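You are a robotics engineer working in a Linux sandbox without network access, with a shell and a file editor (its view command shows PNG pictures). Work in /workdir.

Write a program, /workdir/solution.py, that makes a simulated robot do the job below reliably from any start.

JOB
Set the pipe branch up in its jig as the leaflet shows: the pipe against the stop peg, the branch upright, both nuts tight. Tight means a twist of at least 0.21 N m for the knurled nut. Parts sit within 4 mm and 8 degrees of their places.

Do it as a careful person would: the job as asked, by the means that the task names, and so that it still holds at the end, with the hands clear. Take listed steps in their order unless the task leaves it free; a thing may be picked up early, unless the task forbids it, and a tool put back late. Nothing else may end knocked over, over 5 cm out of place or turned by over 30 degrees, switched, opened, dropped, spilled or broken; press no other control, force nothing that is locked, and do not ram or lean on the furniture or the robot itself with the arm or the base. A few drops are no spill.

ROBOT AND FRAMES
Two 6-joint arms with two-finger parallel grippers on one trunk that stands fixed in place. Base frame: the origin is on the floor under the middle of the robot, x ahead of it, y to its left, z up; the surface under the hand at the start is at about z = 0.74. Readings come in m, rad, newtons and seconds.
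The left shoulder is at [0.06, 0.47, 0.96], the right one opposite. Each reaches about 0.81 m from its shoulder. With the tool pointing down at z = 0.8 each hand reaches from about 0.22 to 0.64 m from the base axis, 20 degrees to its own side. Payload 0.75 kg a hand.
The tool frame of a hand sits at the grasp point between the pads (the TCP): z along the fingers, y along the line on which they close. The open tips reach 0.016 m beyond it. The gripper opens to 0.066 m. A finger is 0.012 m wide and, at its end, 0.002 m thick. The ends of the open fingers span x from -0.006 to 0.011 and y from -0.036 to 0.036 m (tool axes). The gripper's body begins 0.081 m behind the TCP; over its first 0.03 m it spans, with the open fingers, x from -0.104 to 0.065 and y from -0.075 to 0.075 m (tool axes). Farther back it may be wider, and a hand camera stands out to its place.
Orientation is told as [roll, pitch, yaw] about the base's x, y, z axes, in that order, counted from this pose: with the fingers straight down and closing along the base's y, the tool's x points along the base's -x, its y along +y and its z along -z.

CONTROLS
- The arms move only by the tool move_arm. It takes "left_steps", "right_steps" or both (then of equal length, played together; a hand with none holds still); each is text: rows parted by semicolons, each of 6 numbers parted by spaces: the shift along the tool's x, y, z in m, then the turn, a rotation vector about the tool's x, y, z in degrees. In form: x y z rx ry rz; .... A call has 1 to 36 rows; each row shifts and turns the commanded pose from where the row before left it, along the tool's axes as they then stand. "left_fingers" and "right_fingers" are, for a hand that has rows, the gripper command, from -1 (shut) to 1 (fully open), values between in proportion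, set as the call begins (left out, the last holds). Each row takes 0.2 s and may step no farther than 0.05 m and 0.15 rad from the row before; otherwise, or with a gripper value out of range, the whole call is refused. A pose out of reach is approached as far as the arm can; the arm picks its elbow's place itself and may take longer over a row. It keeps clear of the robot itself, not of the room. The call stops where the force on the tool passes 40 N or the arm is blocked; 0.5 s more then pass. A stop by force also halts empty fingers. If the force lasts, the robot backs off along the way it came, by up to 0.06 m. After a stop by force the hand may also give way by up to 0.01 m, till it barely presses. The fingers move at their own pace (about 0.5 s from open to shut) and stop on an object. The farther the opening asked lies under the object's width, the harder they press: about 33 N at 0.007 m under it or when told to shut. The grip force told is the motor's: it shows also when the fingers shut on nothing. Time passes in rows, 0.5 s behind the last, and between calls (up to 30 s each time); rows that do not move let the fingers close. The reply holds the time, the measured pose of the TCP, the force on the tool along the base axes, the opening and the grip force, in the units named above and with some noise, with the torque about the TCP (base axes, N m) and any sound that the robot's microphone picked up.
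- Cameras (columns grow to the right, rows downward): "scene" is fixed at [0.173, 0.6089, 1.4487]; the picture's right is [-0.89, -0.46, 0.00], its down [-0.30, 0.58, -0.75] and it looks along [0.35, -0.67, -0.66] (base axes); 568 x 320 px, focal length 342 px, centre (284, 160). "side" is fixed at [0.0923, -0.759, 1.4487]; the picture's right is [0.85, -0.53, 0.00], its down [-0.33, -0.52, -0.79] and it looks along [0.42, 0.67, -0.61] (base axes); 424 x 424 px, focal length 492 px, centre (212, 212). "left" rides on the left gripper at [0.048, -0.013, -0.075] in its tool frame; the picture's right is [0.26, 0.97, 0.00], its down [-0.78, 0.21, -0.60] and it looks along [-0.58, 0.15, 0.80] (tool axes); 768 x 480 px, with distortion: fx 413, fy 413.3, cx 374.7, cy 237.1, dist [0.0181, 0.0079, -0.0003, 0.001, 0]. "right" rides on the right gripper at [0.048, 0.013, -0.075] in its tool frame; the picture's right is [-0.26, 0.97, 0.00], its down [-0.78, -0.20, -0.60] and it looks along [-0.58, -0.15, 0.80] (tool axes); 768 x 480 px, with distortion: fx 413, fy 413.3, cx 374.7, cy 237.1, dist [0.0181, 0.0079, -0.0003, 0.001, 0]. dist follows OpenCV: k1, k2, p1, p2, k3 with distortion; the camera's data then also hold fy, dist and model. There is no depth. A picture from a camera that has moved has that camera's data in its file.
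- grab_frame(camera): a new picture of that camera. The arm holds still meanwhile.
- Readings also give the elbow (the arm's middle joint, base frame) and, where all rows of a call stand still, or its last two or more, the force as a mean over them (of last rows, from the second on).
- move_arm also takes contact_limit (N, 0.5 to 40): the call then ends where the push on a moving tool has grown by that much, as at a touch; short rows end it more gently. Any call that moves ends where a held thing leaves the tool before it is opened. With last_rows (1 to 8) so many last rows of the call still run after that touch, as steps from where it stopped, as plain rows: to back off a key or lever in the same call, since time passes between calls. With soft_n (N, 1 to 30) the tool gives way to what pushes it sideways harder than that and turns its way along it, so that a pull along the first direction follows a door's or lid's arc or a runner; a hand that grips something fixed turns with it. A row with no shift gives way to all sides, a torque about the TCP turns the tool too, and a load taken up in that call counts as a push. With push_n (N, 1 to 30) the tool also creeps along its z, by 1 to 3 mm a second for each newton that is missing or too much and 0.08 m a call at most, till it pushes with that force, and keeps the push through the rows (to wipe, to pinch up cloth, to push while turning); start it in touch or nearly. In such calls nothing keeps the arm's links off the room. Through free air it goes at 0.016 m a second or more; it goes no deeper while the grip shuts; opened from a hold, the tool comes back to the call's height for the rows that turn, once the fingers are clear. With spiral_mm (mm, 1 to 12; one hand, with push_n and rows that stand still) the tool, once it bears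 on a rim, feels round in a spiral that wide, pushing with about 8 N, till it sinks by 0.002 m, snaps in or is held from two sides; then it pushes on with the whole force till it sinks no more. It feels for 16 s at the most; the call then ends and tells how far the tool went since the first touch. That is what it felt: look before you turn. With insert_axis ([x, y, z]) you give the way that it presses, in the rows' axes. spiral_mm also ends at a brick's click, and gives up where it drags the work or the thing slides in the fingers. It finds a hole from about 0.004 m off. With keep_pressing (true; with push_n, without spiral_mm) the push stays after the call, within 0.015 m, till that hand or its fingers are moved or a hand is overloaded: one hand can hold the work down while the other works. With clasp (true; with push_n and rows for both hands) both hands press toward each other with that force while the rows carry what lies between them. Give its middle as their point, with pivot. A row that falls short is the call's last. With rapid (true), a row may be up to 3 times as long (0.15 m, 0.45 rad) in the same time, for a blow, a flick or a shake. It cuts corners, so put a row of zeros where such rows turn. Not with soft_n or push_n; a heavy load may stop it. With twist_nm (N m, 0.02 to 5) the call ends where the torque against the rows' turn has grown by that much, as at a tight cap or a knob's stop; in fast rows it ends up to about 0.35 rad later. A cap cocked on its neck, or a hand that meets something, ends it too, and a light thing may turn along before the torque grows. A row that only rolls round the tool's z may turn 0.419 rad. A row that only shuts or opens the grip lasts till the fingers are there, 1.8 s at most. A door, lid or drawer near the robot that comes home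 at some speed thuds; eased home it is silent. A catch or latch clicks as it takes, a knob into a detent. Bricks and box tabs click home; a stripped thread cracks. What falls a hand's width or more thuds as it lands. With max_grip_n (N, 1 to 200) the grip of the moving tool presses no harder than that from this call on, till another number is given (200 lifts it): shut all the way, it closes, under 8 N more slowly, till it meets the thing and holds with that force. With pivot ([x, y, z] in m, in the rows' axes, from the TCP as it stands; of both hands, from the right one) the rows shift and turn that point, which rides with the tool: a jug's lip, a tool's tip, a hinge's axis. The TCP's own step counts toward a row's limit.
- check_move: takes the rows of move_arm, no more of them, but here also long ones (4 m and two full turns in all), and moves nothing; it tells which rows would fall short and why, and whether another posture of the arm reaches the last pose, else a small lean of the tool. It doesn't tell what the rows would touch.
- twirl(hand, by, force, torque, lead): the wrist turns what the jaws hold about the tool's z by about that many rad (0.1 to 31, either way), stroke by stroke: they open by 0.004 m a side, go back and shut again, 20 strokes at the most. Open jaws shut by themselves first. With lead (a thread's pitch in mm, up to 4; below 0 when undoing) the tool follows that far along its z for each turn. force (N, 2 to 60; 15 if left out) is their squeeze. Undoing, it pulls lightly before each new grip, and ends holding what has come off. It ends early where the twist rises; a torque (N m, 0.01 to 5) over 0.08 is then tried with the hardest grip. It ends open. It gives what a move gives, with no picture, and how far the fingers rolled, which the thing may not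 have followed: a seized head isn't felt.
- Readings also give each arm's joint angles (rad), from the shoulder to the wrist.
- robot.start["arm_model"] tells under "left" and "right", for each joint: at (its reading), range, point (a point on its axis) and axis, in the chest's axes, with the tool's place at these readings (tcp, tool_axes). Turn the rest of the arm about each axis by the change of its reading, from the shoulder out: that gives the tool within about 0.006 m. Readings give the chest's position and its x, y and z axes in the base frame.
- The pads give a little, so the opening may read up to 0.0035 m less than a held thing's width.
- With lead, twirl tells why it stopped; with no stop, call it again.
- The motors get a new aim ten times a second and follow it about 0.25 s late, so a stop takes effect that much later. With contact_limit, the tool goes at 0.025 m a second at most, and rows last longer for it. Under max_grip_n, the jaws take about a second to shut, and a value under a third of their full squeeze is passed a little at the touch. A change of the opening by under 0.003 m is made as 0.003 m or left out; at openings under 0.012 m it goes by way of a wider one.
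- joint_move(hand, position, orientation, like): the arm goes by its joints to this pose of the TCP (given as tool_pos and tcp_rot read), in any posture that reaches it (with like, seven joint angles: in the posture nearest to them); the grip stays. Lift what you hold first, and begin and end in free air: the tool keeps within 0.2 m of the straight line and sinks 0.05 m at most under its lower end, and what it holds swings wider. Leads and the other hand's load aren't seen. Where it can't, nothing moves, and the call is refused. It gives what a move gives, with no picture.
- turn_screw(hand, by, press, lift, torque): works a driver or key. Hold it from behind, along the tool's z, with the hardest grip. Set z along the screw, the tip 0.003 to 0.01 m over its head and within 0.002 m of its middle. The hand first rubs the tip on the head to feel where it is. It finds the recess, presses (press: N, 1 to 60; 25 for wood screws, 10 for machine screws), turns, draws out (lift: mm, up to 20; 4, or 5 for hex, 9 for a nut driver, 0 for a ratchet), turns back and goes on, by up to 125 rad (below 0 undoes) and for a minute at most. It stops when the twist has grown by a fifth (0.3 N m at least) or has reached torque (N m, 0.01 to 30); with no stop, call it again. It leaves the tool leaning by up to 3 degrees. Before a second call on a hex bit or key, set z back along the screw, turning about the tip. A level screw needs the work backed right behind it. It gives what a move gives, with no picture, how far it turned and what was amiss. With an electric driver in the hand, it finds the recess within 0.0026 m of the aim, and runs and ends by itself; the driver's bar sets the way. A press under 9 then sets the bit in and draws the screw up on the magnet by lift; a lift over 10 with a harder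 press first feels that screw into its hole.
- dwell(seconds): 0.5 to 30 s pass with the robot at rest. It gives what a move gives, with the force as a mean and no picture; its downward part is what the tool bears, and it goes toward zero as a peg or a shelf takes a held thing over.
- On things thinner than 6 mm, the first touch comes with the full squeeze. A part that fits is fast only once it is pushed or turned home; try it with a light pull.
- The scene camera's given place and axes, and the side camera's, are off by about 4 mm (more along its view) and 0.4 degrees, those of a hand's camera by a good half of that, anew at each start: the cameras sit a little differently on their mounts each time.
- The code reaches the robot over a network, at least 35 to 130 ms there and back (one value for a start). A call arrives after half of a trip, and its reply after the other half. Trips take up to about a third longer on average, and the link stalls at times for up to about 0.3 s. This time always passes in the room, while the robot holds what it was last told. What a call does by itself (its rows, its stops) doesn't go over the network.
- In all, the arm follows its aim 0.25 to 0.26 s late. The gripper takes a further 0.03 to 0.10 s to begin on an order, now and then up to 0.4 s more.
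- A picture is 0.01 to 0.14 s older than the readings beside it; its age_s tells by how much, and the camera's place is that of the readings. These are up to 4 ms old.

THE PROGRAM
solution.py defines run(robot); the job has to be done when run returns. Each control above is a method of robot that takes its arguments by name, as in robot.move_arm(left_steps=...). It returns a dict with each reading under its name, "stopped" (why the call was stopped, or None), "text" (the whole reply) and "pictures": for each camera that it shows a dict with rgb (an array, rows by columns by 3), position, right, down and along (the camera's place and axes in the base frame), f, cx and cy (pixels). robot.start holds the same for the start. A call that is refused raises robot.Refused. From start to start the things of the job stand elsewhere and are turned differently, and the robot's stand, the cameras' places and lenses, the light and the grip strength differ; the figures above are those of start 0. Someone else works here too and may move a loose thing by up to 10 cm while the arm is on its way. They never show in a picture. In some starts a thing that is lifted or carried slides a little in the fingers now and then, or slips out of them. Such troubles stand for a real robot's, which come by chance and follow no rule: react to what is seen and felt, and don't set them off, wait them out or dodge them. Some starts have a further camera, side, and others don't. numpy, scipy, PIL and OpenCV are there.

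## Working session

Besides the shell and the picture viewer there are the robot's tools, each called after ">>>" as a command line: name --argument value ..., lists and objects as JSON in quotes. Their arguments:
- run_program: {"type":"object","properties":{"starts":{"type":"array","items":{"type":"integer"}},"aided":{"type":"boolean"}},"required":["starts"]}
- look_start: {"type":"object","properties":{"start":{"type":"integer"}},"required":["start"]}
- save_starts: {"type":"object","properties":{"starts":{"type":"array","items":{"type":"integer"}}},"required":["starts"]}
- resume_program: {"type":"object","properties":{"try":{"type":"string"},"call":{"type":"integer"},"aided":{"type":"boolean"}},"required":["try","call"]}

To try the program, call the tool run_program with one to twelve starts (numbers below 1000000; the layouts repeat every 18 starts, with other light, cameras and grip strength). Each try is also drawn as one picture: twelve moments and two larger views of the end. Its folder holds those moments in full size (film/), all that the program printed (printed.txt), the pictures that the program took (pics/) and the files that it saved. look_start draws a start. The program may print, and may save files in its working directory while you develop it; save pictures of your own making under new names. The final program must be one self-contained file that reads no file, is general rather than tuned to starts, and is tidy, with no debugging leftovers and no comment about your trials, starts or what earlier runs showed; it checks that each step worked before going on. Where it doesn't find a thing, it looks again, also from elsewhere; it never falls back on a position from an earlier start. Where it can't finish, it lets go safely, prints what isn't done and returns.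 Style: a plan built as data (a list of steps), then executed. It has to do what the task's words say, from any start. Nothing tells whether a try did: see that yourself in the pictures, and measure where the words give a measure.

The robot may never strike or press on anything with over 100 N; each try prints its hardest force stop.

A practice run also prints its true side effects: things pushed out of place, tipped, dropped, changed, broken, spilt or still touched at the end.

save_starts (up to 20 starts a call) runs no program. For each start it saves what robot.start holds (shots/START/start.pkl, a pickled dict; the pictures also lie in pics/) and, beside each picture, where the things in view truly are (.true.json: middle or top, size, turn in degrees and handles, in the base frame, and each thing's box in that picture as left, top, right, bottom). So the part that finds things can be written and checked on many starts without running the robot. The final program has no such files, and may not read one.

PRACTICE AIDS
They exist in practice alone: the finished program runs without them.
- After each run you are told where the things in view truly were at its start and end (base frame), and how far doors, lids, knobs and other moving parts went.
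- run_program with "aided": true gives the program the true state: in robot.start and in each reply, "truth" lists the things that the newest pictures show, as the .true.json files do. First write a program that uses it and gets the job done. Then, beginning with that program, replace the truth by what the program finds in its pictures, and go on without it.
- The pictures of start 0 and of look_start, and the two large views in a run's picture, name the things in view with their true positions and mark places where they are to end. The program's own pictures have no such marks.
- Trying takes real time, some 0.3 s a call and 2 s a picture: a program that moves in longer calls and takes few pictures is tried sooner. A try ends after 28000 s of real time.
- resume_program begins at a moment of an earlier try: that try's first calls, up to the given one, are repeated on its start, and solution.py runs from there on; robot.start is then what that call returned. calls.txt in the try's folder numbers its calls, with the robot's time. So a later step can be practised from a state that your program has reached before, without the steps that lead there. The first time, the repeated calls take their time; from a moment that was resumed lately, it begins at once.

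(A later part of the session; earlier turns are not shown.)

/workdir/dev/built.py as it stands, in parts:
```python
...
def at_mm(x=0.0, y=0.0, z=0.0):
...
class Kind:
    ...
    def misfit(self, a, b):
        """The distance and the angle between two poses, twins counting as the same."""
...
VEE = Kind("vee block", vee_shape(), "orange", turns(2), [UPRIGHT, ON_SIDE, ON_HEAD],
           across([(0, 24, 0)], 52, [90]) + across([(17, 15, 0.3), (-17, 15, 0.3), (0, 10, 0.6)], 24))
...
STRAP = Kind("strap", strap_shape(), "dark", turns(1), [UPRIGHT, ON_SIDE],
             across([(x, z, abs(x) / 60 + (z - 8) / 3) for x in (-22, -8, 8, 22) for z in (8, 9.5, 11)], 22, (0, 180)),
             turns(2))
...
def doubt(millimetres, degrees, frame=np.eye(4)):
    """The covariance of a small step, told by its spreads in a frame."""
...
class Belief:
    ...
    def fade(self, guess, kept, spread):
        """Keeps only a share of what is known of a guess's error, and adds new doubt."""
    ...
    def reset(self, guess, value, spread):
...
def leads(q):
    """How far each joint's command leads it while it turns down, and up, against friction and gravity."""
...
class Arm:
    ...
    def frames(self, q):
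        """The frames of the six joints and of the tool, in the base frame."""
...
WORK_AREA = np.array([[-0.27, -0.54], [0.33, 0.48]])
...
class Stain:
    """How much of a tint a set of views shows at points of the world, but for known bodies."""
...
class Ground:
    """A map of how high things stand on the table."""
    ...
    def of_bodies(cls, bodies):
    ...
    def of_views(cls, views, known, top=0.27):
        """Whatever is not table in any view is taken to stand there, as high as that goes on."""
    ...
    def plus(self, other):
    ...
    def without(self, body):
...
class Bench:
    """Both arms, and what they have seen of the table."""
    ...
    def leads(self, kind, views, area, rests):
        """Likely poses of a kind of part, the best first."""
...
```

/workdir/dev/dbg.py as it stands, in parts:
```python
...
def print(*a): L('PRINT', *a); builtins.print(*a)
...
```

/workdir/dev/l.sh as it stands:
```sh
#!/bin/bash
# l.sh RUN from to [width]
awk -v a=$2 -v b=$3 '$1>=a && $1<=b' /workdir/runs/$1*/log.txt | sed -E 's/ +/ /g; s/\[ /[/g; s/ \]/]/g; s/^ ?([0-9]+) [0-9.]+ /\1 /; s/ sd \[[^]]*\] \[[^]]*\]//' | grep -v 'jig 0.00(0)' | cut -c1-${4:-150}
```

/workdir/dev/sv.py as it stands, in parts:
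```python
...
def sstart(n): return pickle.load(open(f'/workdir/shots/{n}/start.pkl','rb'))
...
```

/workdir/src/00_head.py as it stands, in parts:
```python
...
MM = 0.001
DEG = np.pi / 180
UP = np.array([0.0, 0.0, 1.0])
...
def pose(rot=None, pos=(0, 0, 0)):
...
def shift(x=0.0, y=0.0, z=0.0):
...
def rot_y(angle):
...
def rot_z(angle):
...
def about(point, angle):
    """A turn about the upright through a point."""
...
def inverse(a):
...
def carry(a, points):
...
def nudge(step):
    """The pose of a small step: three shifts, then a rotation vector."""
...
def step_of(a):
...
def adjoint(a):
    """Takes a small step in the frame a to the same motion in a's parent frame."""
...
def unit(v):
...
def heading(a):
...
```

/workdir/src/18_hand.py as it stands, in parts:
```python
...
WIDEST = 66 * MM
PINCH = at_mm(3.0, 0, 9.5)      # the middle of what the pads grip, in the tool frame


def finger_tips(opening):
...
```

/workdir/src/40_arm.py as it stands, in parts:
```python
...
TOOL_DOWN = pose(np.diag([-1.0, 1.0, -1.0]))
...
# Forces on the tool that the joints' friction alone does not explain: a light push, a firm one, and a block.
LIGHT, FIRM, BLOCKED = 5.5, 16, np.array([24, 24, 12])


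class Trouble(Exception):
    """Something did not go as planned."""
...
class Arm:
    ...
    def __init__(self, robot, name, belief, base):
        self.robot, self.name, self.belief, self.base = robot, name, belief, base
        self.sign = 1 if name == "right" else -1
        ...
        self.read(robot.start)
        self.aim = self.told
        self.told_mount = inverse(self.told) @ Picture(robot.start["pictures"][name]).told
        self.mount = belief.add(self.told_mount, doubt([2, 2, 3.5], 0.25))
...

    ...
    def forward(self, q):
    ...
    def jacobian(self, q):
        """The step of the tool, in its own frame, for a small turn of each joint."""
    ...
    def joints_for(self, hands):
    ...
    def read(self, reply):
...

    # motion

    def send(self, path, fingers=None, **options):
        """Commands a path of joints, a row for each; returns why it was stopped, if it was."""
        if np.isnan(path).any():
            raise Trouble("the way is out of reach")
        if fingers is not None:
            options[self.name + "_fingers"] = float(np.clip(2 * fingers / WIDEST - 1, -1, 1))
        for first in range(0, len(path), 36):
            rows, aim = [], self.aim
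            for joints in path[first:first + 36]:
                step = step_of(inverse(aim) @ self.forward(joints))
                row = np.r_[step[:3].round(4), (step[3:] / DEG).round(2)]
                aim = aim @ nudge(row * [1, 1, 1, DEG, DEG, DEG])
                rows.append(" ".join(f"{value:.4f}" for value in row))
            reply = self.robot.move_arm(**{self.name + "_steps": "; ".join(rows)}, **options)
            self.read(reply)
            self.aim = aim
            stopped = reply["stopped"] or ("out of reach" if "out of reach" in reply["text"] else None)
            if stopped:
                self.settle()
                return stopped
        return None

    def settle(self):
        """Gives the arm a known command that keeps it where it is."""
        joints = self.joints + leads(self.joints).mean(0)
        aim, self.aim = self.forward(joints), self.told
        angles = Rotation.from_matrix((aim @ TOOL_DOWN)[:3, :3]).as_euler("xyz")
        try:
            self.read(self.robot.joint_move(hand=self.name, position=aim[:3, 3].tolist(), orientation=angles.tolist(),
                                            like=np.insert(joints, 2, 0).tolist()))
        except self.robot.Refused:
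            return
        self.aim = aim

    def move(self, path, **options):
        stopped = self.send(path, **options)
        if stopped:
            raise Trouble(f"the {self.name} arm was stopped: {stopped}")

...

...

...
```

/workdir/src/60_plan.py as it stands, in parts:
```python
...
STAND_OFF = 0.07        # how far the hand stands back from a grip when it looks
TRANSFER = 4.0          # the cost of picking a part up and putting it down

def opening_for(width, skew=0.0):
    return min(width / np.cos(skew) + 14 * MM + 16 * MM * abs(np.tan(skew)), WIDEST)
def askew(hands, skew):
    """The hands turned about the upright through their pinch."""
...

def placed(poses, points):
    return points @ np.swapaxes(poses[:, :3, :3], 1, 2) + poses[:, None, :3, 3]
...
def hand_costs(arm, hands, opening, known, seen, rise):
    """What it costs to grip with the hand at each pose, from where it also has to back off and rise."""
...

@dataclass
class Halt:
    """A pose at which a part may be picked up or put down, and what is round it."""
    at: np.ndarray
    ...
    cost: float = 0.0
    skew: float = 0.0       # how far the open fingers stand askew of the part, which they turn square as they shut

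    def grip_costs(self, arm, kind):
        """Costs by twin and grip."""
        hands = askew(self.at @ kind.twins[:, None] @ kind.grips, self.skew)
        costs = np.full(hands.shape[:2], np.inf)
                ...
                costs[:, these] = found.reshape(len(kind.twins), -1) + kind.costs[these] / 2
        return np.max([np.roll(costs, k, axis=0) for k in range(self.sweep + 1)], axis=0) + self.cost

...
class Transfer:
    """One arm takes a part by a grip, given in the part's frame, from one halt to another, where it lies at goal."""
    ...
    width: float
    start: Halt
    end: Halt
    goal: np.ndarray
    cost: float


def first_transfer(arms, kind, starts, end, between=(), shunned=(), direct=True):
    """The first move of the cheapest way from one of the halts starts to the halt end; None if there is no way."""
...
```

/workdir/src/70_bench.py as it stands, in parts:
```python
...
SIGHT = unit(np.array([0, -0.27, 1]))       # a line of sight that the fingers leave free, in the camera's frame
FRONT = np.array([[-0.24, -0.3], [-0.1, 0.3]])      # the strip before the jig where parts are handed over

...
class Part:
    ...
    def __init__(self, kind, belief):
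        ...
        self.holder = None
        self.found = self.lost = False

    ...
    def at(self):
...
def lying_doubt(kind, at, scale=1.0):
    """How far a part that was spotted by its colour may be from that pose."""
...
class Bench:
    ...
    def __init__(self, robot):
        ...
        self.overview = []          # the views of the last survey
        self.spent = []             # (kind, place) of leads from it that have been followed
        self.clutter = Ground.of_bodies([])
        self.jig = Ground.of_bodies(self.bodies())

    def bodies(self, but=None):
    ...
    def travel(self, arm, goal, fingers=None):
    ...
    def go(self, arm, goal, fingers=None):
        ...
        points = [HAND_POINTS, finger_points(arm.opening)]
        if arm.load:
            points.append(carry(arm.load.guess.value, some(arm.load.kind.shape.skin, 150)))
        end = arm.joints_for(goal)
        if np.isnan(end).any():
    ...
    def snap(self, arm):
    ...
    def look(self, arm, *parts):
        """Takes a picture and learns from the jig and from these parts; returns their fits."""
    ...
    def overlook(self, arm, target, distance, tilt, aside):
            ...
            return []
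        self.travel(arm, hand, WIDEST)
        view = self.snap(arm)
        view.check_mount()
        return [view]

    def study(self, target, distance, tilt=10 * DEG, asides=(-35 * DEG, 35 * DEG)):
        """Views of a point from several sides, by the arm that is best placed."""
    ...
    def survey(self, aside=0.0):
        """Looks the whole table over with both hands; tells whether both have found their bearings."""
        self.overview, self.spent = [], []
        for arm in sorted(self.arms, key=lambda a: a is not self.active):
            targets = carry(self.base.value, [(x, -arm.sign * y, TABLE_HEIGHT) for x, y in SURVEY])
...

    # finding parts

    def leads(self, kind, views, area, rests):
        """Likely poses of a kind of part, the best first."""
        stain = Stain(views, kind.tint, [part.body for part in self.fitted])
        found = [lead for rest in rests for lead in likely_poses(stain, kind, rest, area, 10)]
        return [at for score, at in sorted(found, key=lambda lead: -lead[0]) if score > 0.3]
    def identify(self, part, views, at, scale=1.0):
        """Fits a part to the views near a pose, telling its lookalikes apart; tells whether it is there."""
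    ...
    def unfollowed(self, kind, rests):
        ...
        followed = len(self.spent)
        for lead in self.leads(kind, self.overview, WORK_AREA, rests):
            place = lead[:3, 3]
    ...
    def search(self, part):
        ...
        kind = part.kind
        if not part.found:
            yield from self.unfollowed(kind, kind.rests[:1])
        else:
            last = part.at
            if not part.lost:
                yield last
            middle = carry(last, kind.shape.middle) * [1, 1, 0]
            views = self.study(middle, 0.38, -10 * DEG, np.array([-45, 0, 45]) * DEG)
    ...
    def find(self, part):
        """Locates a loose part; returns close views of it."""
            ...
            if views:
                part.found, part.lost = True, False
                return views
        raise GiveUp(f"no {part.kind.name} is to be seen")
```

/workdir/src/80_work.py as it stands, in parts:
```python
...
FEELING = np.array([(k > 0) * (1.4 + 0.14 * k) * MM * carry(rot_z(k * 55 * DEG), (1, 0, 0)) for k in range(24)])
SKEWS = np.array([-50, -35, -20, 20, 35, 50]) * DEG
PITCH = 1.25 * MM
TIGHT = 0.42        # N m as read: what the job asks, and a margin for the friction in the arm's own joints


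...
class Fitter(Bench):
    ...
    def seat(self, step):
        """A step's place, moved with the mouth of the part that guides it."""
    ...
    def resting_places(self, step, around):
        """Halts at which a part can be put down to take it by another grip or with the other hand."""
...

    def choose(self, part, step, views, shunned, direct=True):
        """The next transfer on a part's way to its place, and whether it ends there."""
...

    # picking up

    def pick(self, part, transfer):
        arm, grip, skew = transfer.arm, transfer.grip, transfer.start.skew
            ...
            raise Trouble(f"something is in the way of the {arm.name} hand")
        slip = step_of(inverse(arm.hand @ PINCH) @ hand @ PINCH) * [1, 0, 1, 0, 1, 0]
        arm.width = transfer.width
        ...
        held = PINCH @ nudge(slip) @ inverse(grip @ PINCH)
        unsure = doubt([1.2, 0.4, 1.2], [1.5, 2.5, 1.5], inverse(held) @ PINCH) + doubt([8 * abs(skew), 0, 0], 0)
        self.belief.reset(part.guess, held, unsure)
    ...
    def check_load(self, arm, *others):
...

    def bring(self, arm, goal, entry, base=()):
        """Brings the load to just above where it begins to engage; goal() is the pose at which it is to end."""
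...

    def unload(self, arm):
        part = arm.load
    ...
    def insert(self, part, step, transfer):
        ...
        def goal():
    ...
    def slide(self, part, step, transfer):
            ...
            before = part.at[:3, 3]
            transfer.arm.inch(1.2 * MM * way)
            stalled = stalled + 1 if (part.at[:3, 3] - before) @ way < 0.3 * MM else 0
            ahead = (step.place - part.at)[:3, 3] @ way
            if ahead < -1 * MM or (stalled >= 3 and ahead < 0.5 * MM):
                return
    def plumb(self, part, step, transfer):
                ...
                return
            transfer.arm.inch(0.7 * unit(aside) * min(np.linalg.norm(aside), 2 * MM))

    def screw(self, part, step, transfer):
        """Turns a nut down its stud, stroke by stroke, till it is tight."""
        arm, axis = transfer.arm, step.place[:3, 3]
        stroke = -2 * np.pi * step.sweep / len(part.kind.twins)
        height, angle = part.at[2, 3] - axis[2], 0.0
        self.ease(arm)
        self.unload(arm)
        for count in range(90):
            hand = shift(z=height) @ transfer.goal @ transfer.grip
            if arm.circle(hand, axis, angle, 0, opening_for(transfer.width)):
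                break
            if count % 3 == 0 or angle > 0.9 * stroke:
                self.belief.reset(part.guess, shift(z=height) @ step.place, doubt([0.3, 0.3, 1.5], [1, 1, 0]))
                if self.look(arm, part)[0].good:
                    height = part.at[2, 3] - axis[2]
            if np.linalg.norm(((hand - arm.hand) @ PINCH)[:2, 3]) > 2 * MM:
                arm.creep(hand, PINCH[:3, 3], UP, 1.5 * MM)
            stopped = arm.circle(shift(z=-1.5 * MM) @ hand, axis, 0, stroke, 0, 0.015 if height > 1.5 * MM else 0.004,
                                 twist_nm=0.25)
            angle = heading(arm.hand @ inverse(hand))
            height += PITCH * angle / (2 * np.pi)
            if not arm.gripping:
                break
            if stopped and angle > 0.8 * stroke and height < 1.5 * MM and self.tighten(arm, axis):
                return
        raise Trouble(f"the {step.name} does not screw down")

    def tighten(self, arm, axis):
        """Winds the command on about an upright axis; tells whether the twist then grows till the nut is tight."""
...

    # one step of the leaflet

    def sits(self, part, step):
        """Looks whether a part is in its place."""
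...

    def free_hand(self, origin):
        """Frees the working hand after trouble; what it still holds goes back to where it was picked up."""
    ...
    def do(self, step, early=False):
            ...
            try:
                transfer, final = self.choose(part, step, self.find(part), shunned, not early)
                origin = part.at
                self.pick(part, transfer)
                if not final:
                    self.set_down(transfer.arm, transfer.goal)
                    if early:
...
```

```bash
cd /workdir/dev; cat > t10.py <<'E'
import sys,pickle,glob,numpy as np
np.set_printoptions(precision=0,suppress=True,linewidth=200,formatter={'float':lambda x:'%5.0f'%x})
R=[]
for d in glob.glob('/workdir/runs/027*'):
    for n,name,fn,b,path,j,c,F,M,load in pickle.load(open(d+'/leads.pkl','rb')):
        if fn in('swing','glide') and len(path)>3:
            R.append(np.r_[j,(c-j)*1e3,np.sign(path[-1]-path[-3])*(np.abs(path[-1]-path[-3])>0.004),load is not None])
R=np.array(R)
for lo,hi in zip([.5,.7,.8,.9,1,1.1,1.25,1.5,2],[.7,.8,.9,1,1.1,1.25,1.5,2,2.8]):
    s=(R[:,2]>lo)&(R[:,2]<hi);o=f'{lo:.2f}'
    for k in(1,2,4):
        for sg in(-1,1):
            t=s&(R[:,12+k]==sg)
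            o+=f' | q{k}{sg:+d} n{t.sum():3d} {np.median(R[t,6+k]) if t.any() else 0:4.0f}±{R[t,6+k].std() if t.any() else 0:2.0f}'
    print(o)
E
python t10.py
```

```text
0.50 | q1-1 n  9  -57±14 | q1+1 n 29   -7±10 | q2-1 n 37  -16±20 | q2+1 n  3    2± 4 | q4-1 n  7   -4± 8 | q4+1 n 32    2±11
0.70 | q1-1 n 26  -54± 6 | q1+1 n 23   -6± 6 | q2-1 n 39  -14±14 | q2+1 n 15    5± 9 | q4-1 n 19   -7± 5 | q4+1 n 33    4± 9
0.80 | q1-1 n 29  -51± 7 | q1+1 n 27   -7± 6 | q2-1 n 41  -14±12 | q2+1 n 11   -1± 8 | q4-1 n 26   -4± 5 | q4+1 n 27    3± 8
0.90 | q1-1 n 35  -50± 9 | q1+1 n 21   -7± 5 | q2-1 n 27  -12±12 | q2+1 n 25    1±10 | q4-1 n 19   -7± 4 | q4+1 n 36    5± 8
1.00 | q1-1 n 20  -54± 7 | q1+1 n 25   -4± 5 | q2-1 n 33  -15± 9 | q2+1 n 10    1± 6 | q4-1 n 17   -2± 6 | q4+1 n 29    3± 4
1.10 | q1-1 n 28  -48± 6 | q1+1 n 26   -6± 5 | q2-1 n 27  -13± 7 | q2+1 n 28    3± 5 | q4-1 n 24   -6± 4 | q4+1 n 29    5± 4
1.25 | q1-1 n 46  -48± 6 | q1+1 n 26   -4± 5 | q2-1 n 33  -16± 8 | q2+1 n 36    2± 6 | q4-1 n 38   -5± 4 | q4+1 n 35    5± 6
1.50 | q1-1 n132  -36±11 | q1+1 n 52   -2± 4 | q2-1 n 43  -15± 6 | q2+1 n124    0± 7 | q4-1 n108   -4± 4 | q4+1 n 66    3± 4
2.00 | q1-1 n 12  -32± 8 | q1+1 n 16    2± 5 | q2-1 n  6  -16± 4 | q2+1 n 18    2± 5 | q4-1 n 22   -6± 5 | q4+1 n  4    7± 1
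```

```bash
cd /workdir/dev; cat lib.py | head -20; cat > t10.py <<'E'
import sys,pickle,glob,numpy as np
from sv import *
np.set_printoptions(precision=1,suppress=True,linewidth=200)
class R: start=sstart(0)
b=Bench(R);arms={a.name:a for a in b.arms}
for d in sorted(glob.glob('/workdir/runs/027*'))[:2]:
    S=[int(l.split()[0]) for l in open(d+'/calls.txt') if 'joint_move' in l]
    o={'left':[],'right':[]}
    for n,name,fn,b,path,j,c,F,M,load in pickle.load(open(d+'/leads.pkl','rb')):
        if n>700: break
        if fn in('swing','glide') and len(path)>3 and j[2]<1.5:
            dn,up=leads(j);dd=path[-1]-path[-3]
            if abs(dd[2])<0.004: continue
            e=np.where(dd>0.003,up,np.where(dd<-0.003,dn,(dn+up)/2))
            a=arms[name];r=lambda q:np.linalg.norm(a.frames(q)[2][:3,3]-a.shoulder)
            o[name].append('%d:%.1f'%(n,(r(c)-r(j+e))*1e3))
    print(d,[s for s in S if s<700]);[print(k,' '.join(v)) for k,v in o.items()]
E
python t10.py
```

```text
import glob,pickle,json,sys,time
def load(upto='99'):
    code=''.join(open(f).read() for f in sorted(glob.glob('/workdir/src/*.py')) if f.split('/')[-1][:2]<=upto)
    open('/workdir/dev/built.py','w').write(code)
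load()
sys.path.insert(0,'/workdir/dev')
from built import *
from mont import mont,zoom
np.set_printoptions(precision=2,suppress=True,linewidth=200)
def draw(pic,items,box=None,s=2,gamma=0.7):
    """items: list of (pixels,color)"""
    x0,y0,x1,y1=box or (0,0,*pic.size)
    x0=max(0,int(x0));y0=max(0,int(y0));x1=int(x1);y1=int(y1)
    c=cv2.resize(pic.rgb[y0:y1,x0:x1],None,fx=s,fy=s,interpolation=cv2.INTER_CUBIC)
    c=(255*(c/255.)**gamma).astype(np.uint8).copy()
    for px,col in items:
        for u,v in px:
            cv2.circle(c,(int(((u-x0+.5)*s-.5)*16),int(((v-y0+.5)*s-.5)*16)),int(16*(0.6 if s<3 else 1)),col,-1,cv2.LINE_AA,4)
    return c
def hmap(h,top=0.12):
/workdir/runs/027_start0 [1, 3, 166, 432]
left 20:1.5 22:-0.6 24:-0.8 26:-2.1 28:-0.5 30:-1.4 107:-0.1 118:-0.4 120:-1.1 139:-1.1 140:-0.4 142:-0.7 144:0.0 146:-0.5 148:-0.1 166:-1.3 169:-1.1 170:-1.0 171:-0.0 173:-0.6 175:-0.4 177:-0.5 181:-0.3 183:0.5 190:-0.9 192:-0.1 203:-0.5 204:-0.9 205:-1.3 700:0.2
right 5:-0.1 7:0.5 9:0.9 11:0.8 13:-1.1 15:-0.5 35:-0.5 39:0.5 41:0.3 49:-0.2 51:1.3 68:-1.2 69:-0.3 71:-0.2 73:-0.8 75:0.3 77:-0.1 86:-0.9 88:1.1 100:-0.7 101:0.5 102:-0.6 210:1.9 220:2.8 222:3.3 243:1.4 244:3.4 262:1.4 288:1.6 307:2.4 318:2.6 335:1.2 337:1.7 339:1.5 359:2.7 377:2.7 378:3.4 398:3.1 423:1.7 424:2.3 442:1.9 451:1.6 453:3.4 464:3.2 465:3.1 466:1.5 481:1.8 504:3.3 521:3.1 540:4.9 554:1.8 572:1.9 588:4.3 604:1.8 619:1.9 648:2.0 680:3.3
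/workdir/runs/027_start13 [1, 3]
left 20:0.0 22:-0.6 24:-0.3 26:1.0 28:0.1 30:-0.4 83:-0.1 85:-0.3 95:-0.4 97:-0.4 134:-1.6 136:-1.5 138:-0.5 140:-0.8 142:-0.3 152:-1.7 154:-0.5 167:0.5 169:0.4 171:0.4 333:-0.1 347:0.4 348:1.1 371:2.4 373:-1.7 375:0.0 377:-0.4 379:1.2 381:-1.3 413:1.1 415:1.1 417:-0.5 419:0.4 423:0.7
right 5:2.4 7:0.3 9:-0.9 11:-0.7 13:-0.7 15:-1.9 35:0.1 37:-0.5 39:0.4 41:0.4 50:1.0 52:-1.0 75:0.0 76:0.5 78:-0.8 80:0.4 174:0.4 176:-1.6 184:-1.9 186:0.8 262:-0.2 263:1.1 280:-0.2 350:-0.9 352:-0.9 354:0.6 356:0.2 358:-0.3 360:-0.3 362:0.5 364:-0.4 366:-1.6 386:-0.2 388:0.1 398:1.2 400:-0.3 402:-0.2 404:-0.7 406:-0.8 408:-0.2
```

```bash
cd /workdir; dev/l.sh 027_start0 425 433 200 | grep -v -E "jig 0|strap 0"; grep -h "left the tool" runs/*/log.txt | cut -c1-110; grep -E "joint_move" -A1 runs/027_start0/calls.txt | sed -n 1,14p | tr '\n' ' '; echo; grep -E "NUT circle 0->-" runs/027_start2/log.txt | sed -E 's/ +/ /g; s/^ ?([0-9]+) [0-9.]+ NUT circle 0->-75 at /\1 /; s/ None.*//; s/ stopped.*/ S/; s/Mz //' | tr '\n' ';'
```

```text
425 SITS True [33.6 -60.5 78.9] h-0.1 l1.6 | truth clamp strap [33. -60. 84.] err [0.7 -0.5 -0.2] yaw -90.0 tilt 0
425 ===== STEP 6 left strap (real 601 s, cpu 48 s)
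425 inspect strap [-187.5 -198.7 0.] h-54.4 l0.0
426 go right [-258.2 -191.6 153.5] tilt8 roll0 -> [-259.8 -192.7 153.7] tilt7 roll0 lag [1.3 4.2 6.4] F [1.9 2.7 -0.5] w 66.0 q [59.6 -11.8 135.4 -6.5 51.5 62.6]
428 go right [-218.3 -262.7 153.5] tilt8 roll0 -> [-220.3 -265.3 153.6] tilt8 roll1 lag [3.8 3.8 5.4] F [3.1 1.6 0.3] w 66.0 q [32.8 -18. 141.1 8.2 50.2 -42.5]
429 inspected False [-187.5 -198.7 0.] h125.6 l0.0 | truth stop peg [0. -129. 33.] err [-187.5 -69.7 -28.1] yaw 9.0 tilt 0
429 inspect strap [-256. 445.3 0.] h-0.6 l0.0
430 go right [-209.9 -411.3 350.8] tilt0 roll0 -> [-209.3 -413.7 350.8] tilt0 roll0 lag [-1.9 1.1 8.3] F [0.6 -0.5 -2.6] w 66.0 q [-1.7 -29.5 110.3 1.4 98.3 1.4]
432 settle -> [-355.1 391.1 142.1] tilt24 roll-0 lag [-0.3 -3.1 2.] F [-0.6 -0.5 -1.5] w 65.6
432 !! go: the left arm was stopped: out of reach
432 !! inspect: the left arm was stopped: out of reach
432 inspect strap [50.9 -385.5 0.] h126.2 l0.0
433 go left [-204.5 528.7 352.9] tilt0 roll0 -> [-204.3 528.7 351.5] tilt0 roll0 lag [4.4 -0. 4.1] F [-2.9 -0.7 -2.2] w 65.6 q [-0.9 -29.7 110.3 3.3 97.8 -1.2]
 165  248.0    STOPPED stopped in row 9 (left hand): the held thing left the tool; the commanded pose is now t
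 166  248.8    !! glide: the left arm was stopped: stopped in row 9 (left hand): the held thing left the tool;
 166  248.8   !! pick: the left arm was stopped: stopped in row 9 (left hand): the held thing left the tool; t
1 3.9 s joint_move 2 6.5 s move_arm 3 7.3 s joint_move 4 10.9 s move_arm -- 166 248.8 s joint_move 167 250.2 s move_arm -- 432 660.8 s joint_move 433 666.3 s move_arm -- 873 1507.0 s joint_move 874 1508.3 s move_arm -- 
860 -75.0 0.08;862 -74.9 0.07;864 -74.9 0.08;867 -74.8 0.08;869 -75.0 0.04;871 -74.6 0.02;874 -74.8 0.09;876 -75.0 0.07;878 -74.9 0.10;881 -74.7 0.09;883 -74.7 0.06;885 -74.5 0.05;888 -74.7 0.07;890 -75.0 0.06;892 -74.9 0.10;895 -74.9 0.07;897 -74.6 0.10;899 -74.4 0.11;902 -74.6 0.04;904 -75.0 0.08;906 -74.5 0.08;909 -74.6 0.07;911 -75.0 0.05;913 -75.1 0.08;916 -74.9 0.08;918 -74.7 0.06;921 -74.9 0.10;925 -74.7 0.06;929 -70.0 -0.09 S;932 -8.2 0.15 S;947 -14.1 0.11 S;963 -18.7 0.10 S;979 0.2 0.04 S;994 0.3 0.02 S;1008 0.2 0.07 S;1024 0.5 0.01 S;1041 -0.1 0.06 S;1119 -75.0 0.07;1121 -75.3 0.06;1123 -74.8 0.07;1126 -75.2 0.07;1128 -75.4 0.10;1130 -75.2 0.05;1133 -74.9 0.07;1135 -74.9 0.08;1137 -75.0 0.06;1140 -75.0 0.03;1142 -75.2 0.10;1144 -75.2 0.06;1147 -75.2 0.09;1149 -75.0 0.12;1151 -75.2 0.09;1154 -75.2 0.09;1156 -75.2 0.06;1158 -75.3 0.10;1161 -74.9 0.11;1163 -75.0 0.09;1165 -75.1 0.05;1168 -75.2 0.09;1170 -75.2 0.09;1172 -75.3 0.11;1175 -75.2 0.04;1177 -75.6 0.06;1180 -75.3 -0.01;1184 -74.7 0.07;1187 -74.7 0.12;1190 -7.8 -0.08 S;1204 -0.1 0.13 S;1219 -0.5 -0.07 S;1234 -5.9 0.12 S;1250 -10.6 0.06 S;1268 -0.7 0.03 S;1282 -1.1 -0.07 S;1296 -15.2 -0.09 S;1315 0.2 0.12 S;1329 -0.1 0.10 S;1343 0.1 -0.03 S;1357 -0.8 0.09 S;1371 0.2 -0.07 S;1385 -0.5 0.01 S;1399 -0.3 0.11 S;1413 0.2 0.08 S;1427 -0.2 0.01 S;1441 0.0 0.06 S;1455 -0.2 0.02 S;1469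 0.1 -0.04 S;1483 -0.4 -0.06 S;1497 -0.0 0.11 S;
```

```bash
cd /workdir/dev; export OMP_NUM_THREADS=1; sed -i 's/^SKEWS = .*/SKEWS = []/' ../src/80_work.py; (python t8.py 0 1 2 3 4 5 6 7 8 > /tmp/a.txt &  sleep 3; python t8.py 9 10 11 12 13 14 15 16 17 > /tmp/b.txt; wait); cat /tmp/a.txt /tmp/b.txt
```

```text
0 []  vee 3/0  vee 8  peg 5  pipe 0  saddle 0  strap 0/0  strap 3  nut 5/5  nut 2  branch 2  flange 1
1 []  vee 0/1  vee 7  peg 5  pipe 1  saddle 0  strap 10/1  strap 13  nut 1/1  nut 4  branch 2  flange 4
2 []  vee 1/1  vee 6  peg 5  pipe 2  saddle 1  strap 3/8  strap 8  nut 6/6  nut 2  branch 1  flange 1
3 []  vee 1/2  vee 10  peg 6  pipe 2  saddle 3  strap 2/8  strap 9  nut 6/6  nut 2  branch 1  flange 1
4 []  vee 2/1  vee 8  peg 4  pipe 3  saddle 0  strap NONE/NONE  strap NONE  nut 8/8  nut 1  branch 2  flange 1
5 []  vee 1/4  vee 0  peg 4  pipe 4  saddle 1  strap 4/4  strap 7  nut 7/7  nut 1  branch 1  flange 1
6 []  vee 1/1  vee 6  peg 5  pipe 2  saddle 9  strap 10/8  strap 11  nut 1/7  nut 2  branch 1  flange 1
7 ['branch pipe']  vee 0/6  vee 11  peg 5  pipe 4  saddle 2  strap 1/1  strap 5  nut 0/5  nut 2  branch NONE  flange 4
8 []  vee 1/1  vee 7  peg 5  pipe 4  saddle 1  strap 2/NONE  strap NONE  nut 1/7  nut 2  branch 1  flange 1
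9 []  vee 1/0  vee 7  peg 5  pipe 2  saddle 1  strap 2/8  strap 8  nut 2/6  nut 2  branch 1  flange 1
10 []  vee 0/1  vee 6  peg 5  pipe 2  saddle 1  strap NONE/9  strap NONE  nut 1/6  nut 2  branch 2  flange 1
11 []  vee 1/1  vee 7  peg 5  pipe 3  saddle 1  strap 3/2  strap 8  nut 4/6  nut 2  branch 1  flange 1
12 []  vee 0/1  vee 6  peg 5  pipe 10  saddle 3  strap 1/1  strap 6  nut 3/5  nut 1  branch 1  flange 1
13 []  vee 0/2  vee 4  peg 6  pipe 5  saddle 3  strap 1/1  strap 8  nut 1/5  nut 2  branch 1  flange 2
14 []  vee 0/0  vee 6  peg 6  pipe 0  saddle 1  strap 0/1  strap 9  nut 5/5  nut 2  branch 3  flange 0
15 []  vee 0/0  vee 2  peg 4  pipe 14  saddle 0  strap 1/2  strap 8  nut 0/3  nut 3  branch 2  flange 3
16 []  vee 1/2  vee 6  peg 6  pipe 0  saddle 5  strap 0/1  strap 3  nut 5/5  nut 2  branch 1  flange 2
17 []  vee 0/1  vee 6  peg 3  pipe 4  saddle 0  strap 2/3  strap 6  nut 3/3  nut 0  branch 0  flange 0
```

```bash
cd /workdir; cp -r src /tmp/src_before_elbow; python - <<'E'
import re
def sub(path, a, b, count=1):
    s=open(path).read(); assert a in s, (path, a); open(path,'w').write(s.replace(a,b,count))
def cut(path, start, end, new):
    s=open(path).read(); i=s.index(start); j=s.index(end,i) if end else len(s); open(path,'w').write(s[:i]+new+s[j:])
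p='src/40_arm.py'
sub(p,"        self.aim = self.told\n","        self.command, self.aim = self.joints, self.told      # what it was last told, in its joints and as a pose\n")
sub(p,"LIGHT, FIRM, BLOCKED = 5.5, 16, np.array([24, 24, 12])\n","""LIGHT, FIRM, BLOCKED = 5.5, 16, np.array([24, 24, 12])
# Near full stretch a small move of the elbow needs the shoulder to turn back through its wide band of friction.
ALL_JOINTS, BUT_ELBOW = [0, 1, 2, 3, 4, 5], [0, 1, 3, 4, 5]
""")
cut(p,"    # motion\n",None,'''    # motion

    def send(self, path, fingers=None, **options):
        """Commands a path of joints, a row for each; returns why it was stopped, if it was."""
        if fingers is not None:
            options[self.name + "_fingers"] = float(np.clip(2 * fingers / WIDEST - 1, -1, 1))
        for first in range(0, len(path), 36):
            rows, aim = [], self.aim
            for command in path[first:first + 36]:
                step = step_of(inverse(aim) @ self.forward(command))
                row = np.r_[step[:3].round(4), (step[3:] / DEG).round(2)]
                aim = aim @ nudge(row * [1, 1, 1, DEG, DEG, DEG])
                rows.append(" ".join(f"{value:.4f}" for value in row))
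            reply = self.robot.move_arm(**{self.name + "_steps": "; ".join(rows)}, **options)
            stopped = self.accept(reply, command, aim)
            if stopped:
                self.settle()
                return stopped
        return None

    def order(self, command):
        """Commands a nearby posture outright, free of the small errors that rows add up."""
        aim = self.forward(command)
        angles = Rotation.from_matrix((aim @ TOOL_DOWN)[:3, :3]).as_euler("xyz")
        reply = self.robot.joint_move(hand=self.name, position=aim[:3, 3].tolist(), orientation=angles.tolist(),
                                      like=np.insert(command, 2, 0).tolist())
        return self.accept(reply, command, aim)

    def accept(self, reply, command, aim):
        self.read(reply)
        stopped = reply["stopped"] or ("out of reach" if "out of reach" in reply["text"] else None)
        self.command, self.aim = (self.joints, self.told) if stopped else (command, aim)
        return stopped

    def settle(self):
        """Gives the arm a known command that keeps it where it is."""
        with suppress(self.robot.Refused):
            self.order(self.joints + leads(self.joints).mean(0))

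    def check(self, stopped):
        if stopped:
            raise Trouble(f"the {self.name} arm was stopped: {stopped}")

    def move(self, path, **options):
        self.check(self.send(path, **options))

    def set_fingers(self, opening):
        self.move([self.command] * 4, fingers=opening)

    @property
    def lag(self):
        """From the tool to where it is commanded to be."""
        return (self.aim - self.told)[:3, 3]

    # long moves

    def commands_for(self, path):
        """The commands that lead the joints along a path."""
        if np.isnan(path).any():
            raise Trouble("the way is out of reach")
        commands = [self.command]
        lead, moved = self.command - self.joints, np.zeros(6)
        for before, joints in zip([self.joints, *path], path):
            moved = np.clip(moved + joints - before, -0.005, 0.005)
            down, up = leads(joints)
            lead = np.where(moved > 0.003, up, np.where(moved < -0.003, down, np.clip(lead, down, up)))
            commands.append(joints + lead)
        return np.array(commands)

    def rows_for(self, a, b, pace):
        step = step_of(inverse(self.forward(a)) @ self.forward(b))
        return max(np.linalg.norm(step[:3]) / pace, np.linalg.norm(step[3:]) / min(0.13, 6 * pace + 0.02),
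                   np.abs(b - a).max() / 0.2)

    def paced(self, path, pace):
        """Rows for a path of the joints that start and stop softly, at a pace in metres a row."""
        commands = self.commands_for(path)
        length = np.r_[0, np.cumsum([self.rows_for(a, b, pace) + 1e-6 for a, b in zip(commands, commands[1:])])]
        count = int(length[-1] + 2.7)
        steps = np.minimum(np.minimum(np.arange(1, count + 1), np.arange(count, 0, -1) - 0.3) / 2, 1)
        marks = np.cumsum(steps) / steps.sum() * length[-1]
        return np.array([np.interp(marks, length, column) for column in commands.T]).T

    def path_through(self, stops):
        """Straight in the joints from each posture to the next."""
        return np.vstack([np.linspace(a, b, int(np.abs(b - a).max() / 0.04) + 5)[1:]
                          for a, b in zip([self.joints, *stops], stops)])

    def swing(self, stops, **options):
        self.move(self.paced(self.path_through(stops), 0.035), **options)

    def glide(self, goal, pace=0.015):
        """Takes the hand straight to a pose."""
        start = self.hand
        step = step_of(inverse(start) @ goal)
        count = int(max(np.linalg.norm(step[:3]) / 0.004, np.linalg.norm(step[3:]) / 0.03)) + 1
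        hands = np.array([start @ nudge(step * (k + 1) / count) for k in range(count)])
        self.move(self.paced(self.joints_for(hands), pace))

    def circle(self, hand, axis, first, last, fingers, pace=0.015, **options):
        """Sets the fingers, then takes a pose of the hand round an upright axis from one angle to another."""
        angles = np.linspace(first, last, int(abs(last - first) / 0.04) + 2)[1:]
        path = self.paced(self.joints_for(np.array([about(axis, angle) @ hand for angle in angles])), pace)
        return self.send(np.vstack([self.command, self.command, path]), fingers, **options)

    def hover(self, goal, height):
        """Takes the hand to so high above a nearby pose that the shoulder alone can bring it down there."""
        joints = self.joints_for(goal) - self.dip(height)
        try:
            stopped = self.order(self.commands_for([joints])[-1])
        except self.robot.Refused:
            stopped = self.send(self.paced([joints], 0.01))
        self.check(stopped)

    # small moves, of a point key that is given in the hand's frame

    def slope(self, key):
        """How the point shifts and the hand turns in the world for a small turn of each joint."""
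        return adjoint(pose(self.hand[:3, :3]) @ shift(*-key)) @ self.jacobian(self.joints + self.offsets.value)

    def turns_for(self, key, way, twist=np.zeros(3), joints=BUT_ELBOW):
        """The turns of some joints that shift the point that way, and twist the hand as far as they can."""
        weights, turns = np.repeat([1, 0.03], 3), np.zeros(6)
        turns[joints] = np.linalg.lstsq(weights[:, None] * self.slope(key)[:, joints], weights * np.r_[way, twist])[0]
        return turns

    def dip(self, depth):
        """The turn of the shoulder that lowers the hand so far."""
        return np.eye(6)[1] * depth / np.hypot(*(self.told[:3, 3] - self.shoulder)[:2])

    def miss(self, goal, key, twisting=False):
        """How far the hand is aside of a pose and above it, and the turns that would leave only a dip to it."""
        hand = self.hand
        turns = self.turns_for(key, carry(goal, key) - carry(hand, key), step_of(goal @ inverse(hand))[3:] * twisting)
        height, turns[1] = turns[1] / self.dip(1)[1], 0
        return np.linalg.norm(self.slope(key)[:2] @ turns), height, turns

    def inch(self, turns):
        """Turns the joints' command slowly."""
        step = self.jacobian(self.joints) @ turns
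        count = int(max(np.linalg.norm(step[:3]) / (1.2 * MM), np.linalg.norm(step[3:]) / 0.006)) + 1
        self.move(np.linspace(self.command, self.command + turns, count + 1)[1:])

    def push(self, key, way, joints=BUT_ELBOW):
        self.inch(self.turns_for(key, way, joints=joints))

    def stir(self, key, radius):
        """Takes the command once round a level circle, and back to its middle."""
        angles = np.linspace(0, 2.5 * np.pi, 21)[1:]
        reach = radius * np.minimum(np.minimum(np.arange(1, 21), np.arange(19, -1, -1)) / 3, 1)
        self.move([self.command + self.turns_for(key, carry(rot_z(a), (r, 0, 0))) for r, a in zip(reach, angles)])

    def creep(self, goal, key, within, above=0.0):
        """Lines the hand up over a pose and lowers it till it is so far above, in small steps."""
        for count in range(16):
            aside, height, turns = self.miss(goal, key, count < 2)
            height -= above
            if aside < within and height < within + 0.3 * above + 0.4 * MM:
                return
            if (np.r_[np.abs(self.force[:2]), self.force[2]] > BLOCKED).any():
                raise Trouble(f"something is in the way of the {self.name} hand")
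            on_line = aside < 2 * within + 0.25 * height
            depth = np.clip(0.7 * height + 0.3 * MM, 0, 6 * MM) * on_line
            self.inch(0.85 * turns * (aside > 0.7 * within) + self.dip(depth))
''')

p='src/60_plan.py'
cut(p,"def opening_for","def placed",'''def opening_for(width):
    return min(width + 14 * MM, WIDEST)


''')
sub(p,"    skew: float = 0.0       # how far the open fingers stand askew of the part, which they turn square as they shut\n","")
cut(p,"        hands = askew(","        return np.max([np.roll",'''        hands = self.at @ kind.twins[:, None] @ kind.grips
        costs = np.empty(hands.shape[:2])
        for width in set(kind.widths):
            these = kind.widths == width
            found = hand_costs(arm, hands[:, these].reshape(-1, 4, 4), opening_for(width), self.known, self.seen,
                               self.rise)
            costs[:, these] = found.reshape(len(kind.twins), -1) + kind.costs[these] / 2
''')
sub(p,"    start: Halt\n","    start: Halt\n")
cut(p,"def first_transfer",None,'''def first_transfer(arms, kind, start, end, between=(), shunned=(), direct=True):
    """The first move of the cheapest way from the halt start to the halt end; None if there is no way."""
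    halts = [end, *between]
    taking = np.array([start.grip_costs(arm, kind) for arm in arms])
    giving = np.array([[halt.grip_costs(arm, kind) for arm in arms] for halt in halts], np.float32)
    for hand in shunned:
        apart = np.abs(start.at @ kind.twins[:, None] @ kind.grips - hand)
        taking += 2 * ((apart[..., :3, :3].max((2, 3)) < 0.3) & (apart[..., :3, 3].max(2) < 8 * MM))
    costs = giving.min(2)
    remaining = np.where(np.arange(len(halts)) == 0, 0, np.inf)
    for _ in range(6):
        onward = (remaining[:, None, None] + costs).min(0)
        remaining[1:] = TRANSFER + (costs[1:] + onward).min((1, 2), initial=np.inf)
    remaining[0] = 0 if direct else np.inf
    total = taking.min(1) + costs + remaining[:, None, None]
    if np.isinf(total.min()):
        return None
    halt, arm, grip = np.unravel_index(total.argmin(), total.shape)
    taken, given = (kind.twins[c[arm, :, grip].argmin()] for c in (taking, giving[halt]))
    return Transfer(arms[arm], taken @ kind.grips[grip], kind.widths[grip], start, halts[halt],
                    halts[halt].at @ given @ inverse(taken), float(total.min()), final=halt == 0)
''')
sub(p,"    goal: np.ndarray\n    cost: float\n","    goal: np.ndarray\n    cost: float\n    final: bool\n")

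p='src/70_bench.py'
sub(p,"        self.spent = []             # (kind, place) of leads from it that have been followed\n",
"        self.spent = []             # (kind, place) of leads from it that have been followed\n        self.claimed = []           # the bodies of the parts that were found in it\n")
sub(p,"        self.overview, self.spent = [], []\n","        self.overview, self.spent, self.claimed = [], [], []\n")
sub(p,"""        self.travel(arm, hand, WIDEST)
        view = self.snap(arm)
""","""        try:
            self.travel(arm, hand, WIDEST)
        except Trouble:
            return []
        view = self.snap(arm)
""")
sub(p,"def leads(self, kind, views, area, rests):","def leads(self, kind, views, area, rests, claimed=()):")
sub(p,"stain = Stain(views, kind.tint, [part.body for part in self.fitted])","stain = Stain(views, kind.tint, [*claimed, *(part.body for part in self.fitted)])")
sub(p,"self.leads(kind, self.overview, WORK_AREA, rests):","self.leads(kind, self.overview, self.work_area, rests, self.claimed):")
sub(p,"    # finding parts\n","""    # finding parts

    @property
    def work_area(self):
        return np.maximum(WORK_AREA, [self.base.value[0, 3] + CLEAR_OF_TRUNK, -1])
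""")
sub(p,"FRONT = np","CLEAR_OF_TRUNK = 0.24\nFRONT = np")
sub(p,"""            last = part.at
            if not part.lost:
                yield last
""","""            last = part.at
            yield last
""")
sub(p,"""                part.found, part.lost = True, False
""","""                if not part.found:
                    self.claimed.append(part.body)
                part.found = True
""")
sub(p,"self.found = self.lost = False","self.found = False")

p='src/80_work.py'
sub(p,"SKEWS = []\n","")
cut(p,"TIGHT = ","\n\n@dataclass","TIGHT = 0.26        # N m beyond the arm's own friction\n")
cut(p,"    def choose(","    # picking up",'''    def surroundings(self, part, views):
        near = Ground.of_views(views, self.bodies() + [part.body], top=0.06)
        return Halt(part.at, self.jig, self.clutter.without(part.body).plus(near))

    def choose(self, part, step, start, shunned, direct=True):
        """The next transfer on a part's way to its place."""
        end = Halt(self.seat(step), self.jig, self.clutter.without(part.body),
                   (step.entry + step.landing[2]) * MM + 0.035, step.sweep)
        transfer = first_transfer(self.arms, part.kind, start, end, (), shunned, direct)
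        if transfer is None or transfer.cost > TRANSFER + 2:
            between = self.resting_places(step, start.seen)
            transfer = first_transfer(self.arms, part.kind, start, end, between, shunned, direct)
        return transfer

    def hemmed_in(self, step):
        """Whether a step's part stands where the parts that go in before it would bar the way to it."""
        earlier = list(takewhile(lambda other: other is not step, self.steps.values()))
        built = self.jig.plus(Ground.of_bodies([(other.kind.shape, other.place) for other in earlier]))
        for lead in self.leads(step.kind, self.overview, self.work_area, step.kind.rests[:1])[:1]:
            seen = self.clutter.without((step.kind.shape, lead))
            now, later = (min(Halt(lead, jig, seen).grip_costs(arm, step.kind).min() for arm in self.arms)
                          for jig in (self.jig, built))
            return later > now + 3
        return False

''')
cut(p,"    def pick(","        slip = step_of",'''    def glance(self, arm, part):
        """Looks once more at a part that the hand is nearing."""
        self.belief.fade(part.guess, 1, lying_doubt(part.kind, part.at, 0.2))
        if not self.look(arm, part)[0].good:
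            raise Trouble(f"the {part.kind.name} is no longer where it was")

    def swivel(self, part, start):
        """Pushes one end of a long part that no grip suits, so that it points more at the nearer shoulder."""
        middle, (length, width) = part.at[:3, 3] * [1, 1, 0], part.kind.shape.box[1, :2]
        outs = {arm: (middle - carry(self.base.value, arm.shoulder)) * [1, 1, 0] for arm in self.arms}
        arm = min(outs, key=lambda a: np.linalg.norm(outs[a]))
        along, aside = (part.at[:3, k] * np.sign(part.at[:3, k] @ outs[arm]) * [1, 1, 0] for k in (0, 1))
        bearing = np.arctan2(*outs[arm][1::-1])
        poses = np.array([shift(z=(1.8 + 5.3 * np.sin(t)) * MM) @ rot_z(bearing + b) @ rot_y(-t) @ TOOL_DOWN
                          for t, b in np.array(list(product(range(0, 50, 3), range(-40, 41, 10)))) * DEG]) @ inverse(TIP)
        pushes = []
        for end, depth in product((1, -1), (30, 20)):
            hands = shift(*middle + end * (0.7 * length * along - (width + 12 * MM) * aside)) @ poses
            way = shift(*end * (depth + 7) * MM * aside)
            costs = sum(hand_costs(arm, h, 0, self.jig, start.seen, 0.02) for h in (hands, way @ hands))
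            costs -= 4 * end * hands[:, :3, 2] @ aside + 0.3 * depth
            pushes.append((costs.min(), hands[costs.argmin()], way))
        cost, hand, way = min(pushes, key=lambda push: push[0])
        if part.kind not in (STRAP, VEE) or np.isinf(cost):
            raise Trouble(f"no hand can take the {part.kind.name} to its place")
        seen_at = part.at
        self.travel(arm, shift(z=0.035) @ hand @ shift(z=-0.02), 0.03)
        self.glance(arm, part)
        hand = shift(*(part.at - seen_at)[:2, 3]) @ hand
        arm.set_fingers(0)
        arm.hover(hand, 8 * MM)
        arm.creep(hand, TIP[:3, 3], 1.5 * MM)
        arm.glide(way @ hand, pace=0.003)
        arm.glide(shift(z=0.01) @ arm.hand @ shift(z=-0.04))
        self.clutter = self.clutter.without(part.body)

    def pick(self, part, transfer):
        arm, grip = transfer.arm, transfer.grip
        self.travel(arm, part.at @ grip @ shift(z=-STAND_OFF), opening_for(transfer.width))
        self.glance(arm, part)
        arm.glide(part.at @ grip @ shift(z=-0.03))
        self.glance(arm, part)
        hand = part.at @ grip
        arm.hover(hand, 6 * MM)
        arm.creep(hand, PINCH[:3, 3], 1.1 * MM)
''')
sub(p," + doubt([8 * abs(skew), 0, 0], 0)","")
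cut(p,"    def bring(","    def unload(",'''    def engaged(self, arm, goal, entry):
        """The pose of the hand at which its load has just begun to engage on its way to a goal."""
        return shift(z=entry - MM) @ goal @ inverse(arm.load.guess.value)

    def bring(self, arm, goal, entry, base=()):
        """Brings the load to just above where it begins to engage; goal() is the pose at which it is to end."""
        self.travel(arm, shift(z=0.035) @ self.engaged(arm, goal(), entry))
        self.check_load(arm, *base)
        arm.hover(self.engaged(arm, goal(), entry), 12 * MM)
        self.check_load(arm, *base)
        arm.creep(self.engaged(arm, goal(), entry), arm.load.guess.value[:3, 3], (0.6 if entry else 1.2) * MM, 3.5 * MM)

    def sink(self, arm, goal, entry, feel=True):
        """Lowers the load till it bears; where it hangs above its goal, feels round for the way in."""
        foot = arm.load.guess.value[:3, 3]
        shifts, felt, stirs = 5, 0, 0
        for _ in range(80):
            height = (arm.load.at - goal)[2, 3]
            aside, _, turns = arm.miss(self.engaged(arm, goal, entry), foot)
            guided, bearing = height < entry - 2.5 * MM, arm.force[2] > LIGHT
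            if not arm.gripping or height < -6 * MM or (bearing and height < 2 * MM):
                return
            if guided and felt:
                arm.push(foot, -FEELING[felt])
                felt = 0
            elif guided and arm.force[2] < (FIRM if feel else 1.5 * LIGHT):
                arm.push(foot, -np.clip(height, 2 * MM, 4 * MM) * UP, ALL_JOINTS)
            elif guided and stirs < (4 if feel else 2):
                stirs += 1
                arm.stir(foot, (1 + stirs) * MM)
            elif not guided and not bearing:
                arm.inch(0.7 * turns * (not felt and aside > 0.7 * MM) + arm.dip(2 * MM))
            elif guided or not feel or felt == len(FEELING) - 1:
                return
            elif shifts and not felt and aside > 0.5 * MM:
                shifts -= 1
                arm.inch(turns)
            else:
                felt += 1
                arm.push(foot, FEELING[felt] - FEELING[felt - 1])

    def ease(self, arm):
        """Takes the push off what the hand bears on."""
        if arm.lag[2] < 2 * MM:
            arm.inch(arm.dip(arm.lag[2] - 4 * MM))

''')
sub(p,"transfer.arm.inch(1.2 * MM * way)","transfer.arm.push(PINCH[:3, 3], 1.2 * MM * way)")
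sub(p,"if ahead < -1 * MM or","if ahead < -0.3 * MM or")
sub(p,"transfer.arm.inch(0.7 * unit(aside) * min(np.linalg.norm(aside), 2 * MM))","transfer.arm.push(part.guess.value[:3, 3], 0.7 * unit(aside) * min(np.linalg.norm(aside), 2 * MM))")
cut(p,"    def screw(","    # one step of",'''    def screw(self, part, step, transfer):
        """Turns a nut down its stud, stroke by stroke, till fresh grips can no longer turn it."""
        arm, axis = transfer.arm, step.place[:3, 3]
        stroke = -2 * np.pi * step.sweep / len(part.kind.twins)
        height, angle, stalls = part.at[2, 3] - axis[2], 0.0, 0
        self.ease(arm)
        self.unload(arm)
        for count in range(70):
            hand = shift(z=height) @ transfer.goal @ transfer.grip
            arm.check(arm.circle(hand, axis, angle, 0, opening_for(transfer.width)))
            if count % 4 == 0 or angle > 0.9 * stroke:
                self.belief.reset(part.guess, shift(z=height) @ step.place, doubt([0.3, 0.3, 1.5], [1, 1, 0]))
                if self.look(arm, part)[0].good:
                    height = part.at[2, 3] - axis[2]
            if stalls == STALLS:
                return
            arm.creep(hand, PINCH[:3, 3], 2.5 * MM)
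            seated = height < 1.3 * MM
            stopped = arm.circle(shift(z=-1.5 * MM) @ hand, axis, 0, stroke / (2 if stalls else 1), 0,
                                 0.005 if seated else 0.015, twist_nm=TIGHT)
            angle = heading(arm.hand @ inverse(hand))
            height += PITCH * angle / (2 * np.pi)
            if not arm.gripping:
                break
            stalls += bool(seated and stopped and "torque" in stopped)
        raise Trouble(f"the {step.name} does not screw down")

''')
sub(p,"PITCH = 1.25 * MM\n","PITCH = 1.25 * MM\nSTALLS = 6          # so often a nut has to withstand ...\n")
cut(p,"    def sits(","    def free_hand",'''    def in_place(self, part, step, share=1.0):
        distance, angle = part.kind.misfit(part.at, step.place)
        return distance < share * 3.2 * MM and angle < share * 6.5 * DEG

    def sits(self, part, step):
        """Looks whether a part is in its place, from two more sides where that is not plain."""
        if self.look(self.active, part)[0].good and self.in_place(part, step, 0.7):
            return True
        views = self.study(self.seat(step)[:3, 3], 0.24)
        return any(self.identify(part, views, at) for at in (self.seat(step), part.at)) and self.in_place(part, step)

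''')
sub(p,"""        if arm.load:
            arm.load.lost = True
""","")
sub(p,"""                transfer, final = self.choose(part, step, self.find(part), shunned, not early)
                origin = part.at
                self.pick(part, transfer)
                if not final:
""","""                start = self.surroundings(part, self.find(part))
                transfer = self.choose(part, step, start, shunned, not early)
                if transfer is None:
                    self.swivel(part, start)
                    continue
                origin = part.at
                self.pick(part, transfer)
                if not transfer.final:
""")
sub('src/18_hand.py',"PINCH = at_mm(3.0, 0, 9.5)      # the middle of what the pads grip, in the tool frame\n","PINCH = at_mm(3.0, 0, 9.5)      # the middle of what the pads grip, in the tool frame\nTIP = at_mm(4.2, 0, 15.8)       # the end of the shut fingers\n")
E
sed -n '/def do(self/,$p' src/80_work.py
```

```text
    def do(self, step, early=False):
        """Puts a step's part in its place, or, early, only where it can be had later."""
        part, shunned, trouble = self.parts[step.name], [], None
        for _ in range(14):
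            origin = None
            try:
                start = self.surroundings(part, self.find(part))
                transfer = self.choose(part, step, start, shunned, not early)
                if transfer is None:
                    self.swivel(part, start)
                    continue
                origin = part.at
                self.pick(part, transfer)
                if not transfer.final:
                    self.set_down(transfer.arm, transfer.goal)
                    if early:
                        return
                    continue
                self.insert(part, step, transfer)
                origin = None
                if self.sits(part, step):
                    self.fitted.append(part)
                    self.jig = Ground.of_bodies(self.bodies())
                    return
            except Trouble as error:
                trouble = error
                if origin is not None:
                    shunned.append(origin @ transfer.grip)
                    self.free_hand(origin)
        raise GiveUp(trouble or f"the {step.name} does not stay in its place")
```

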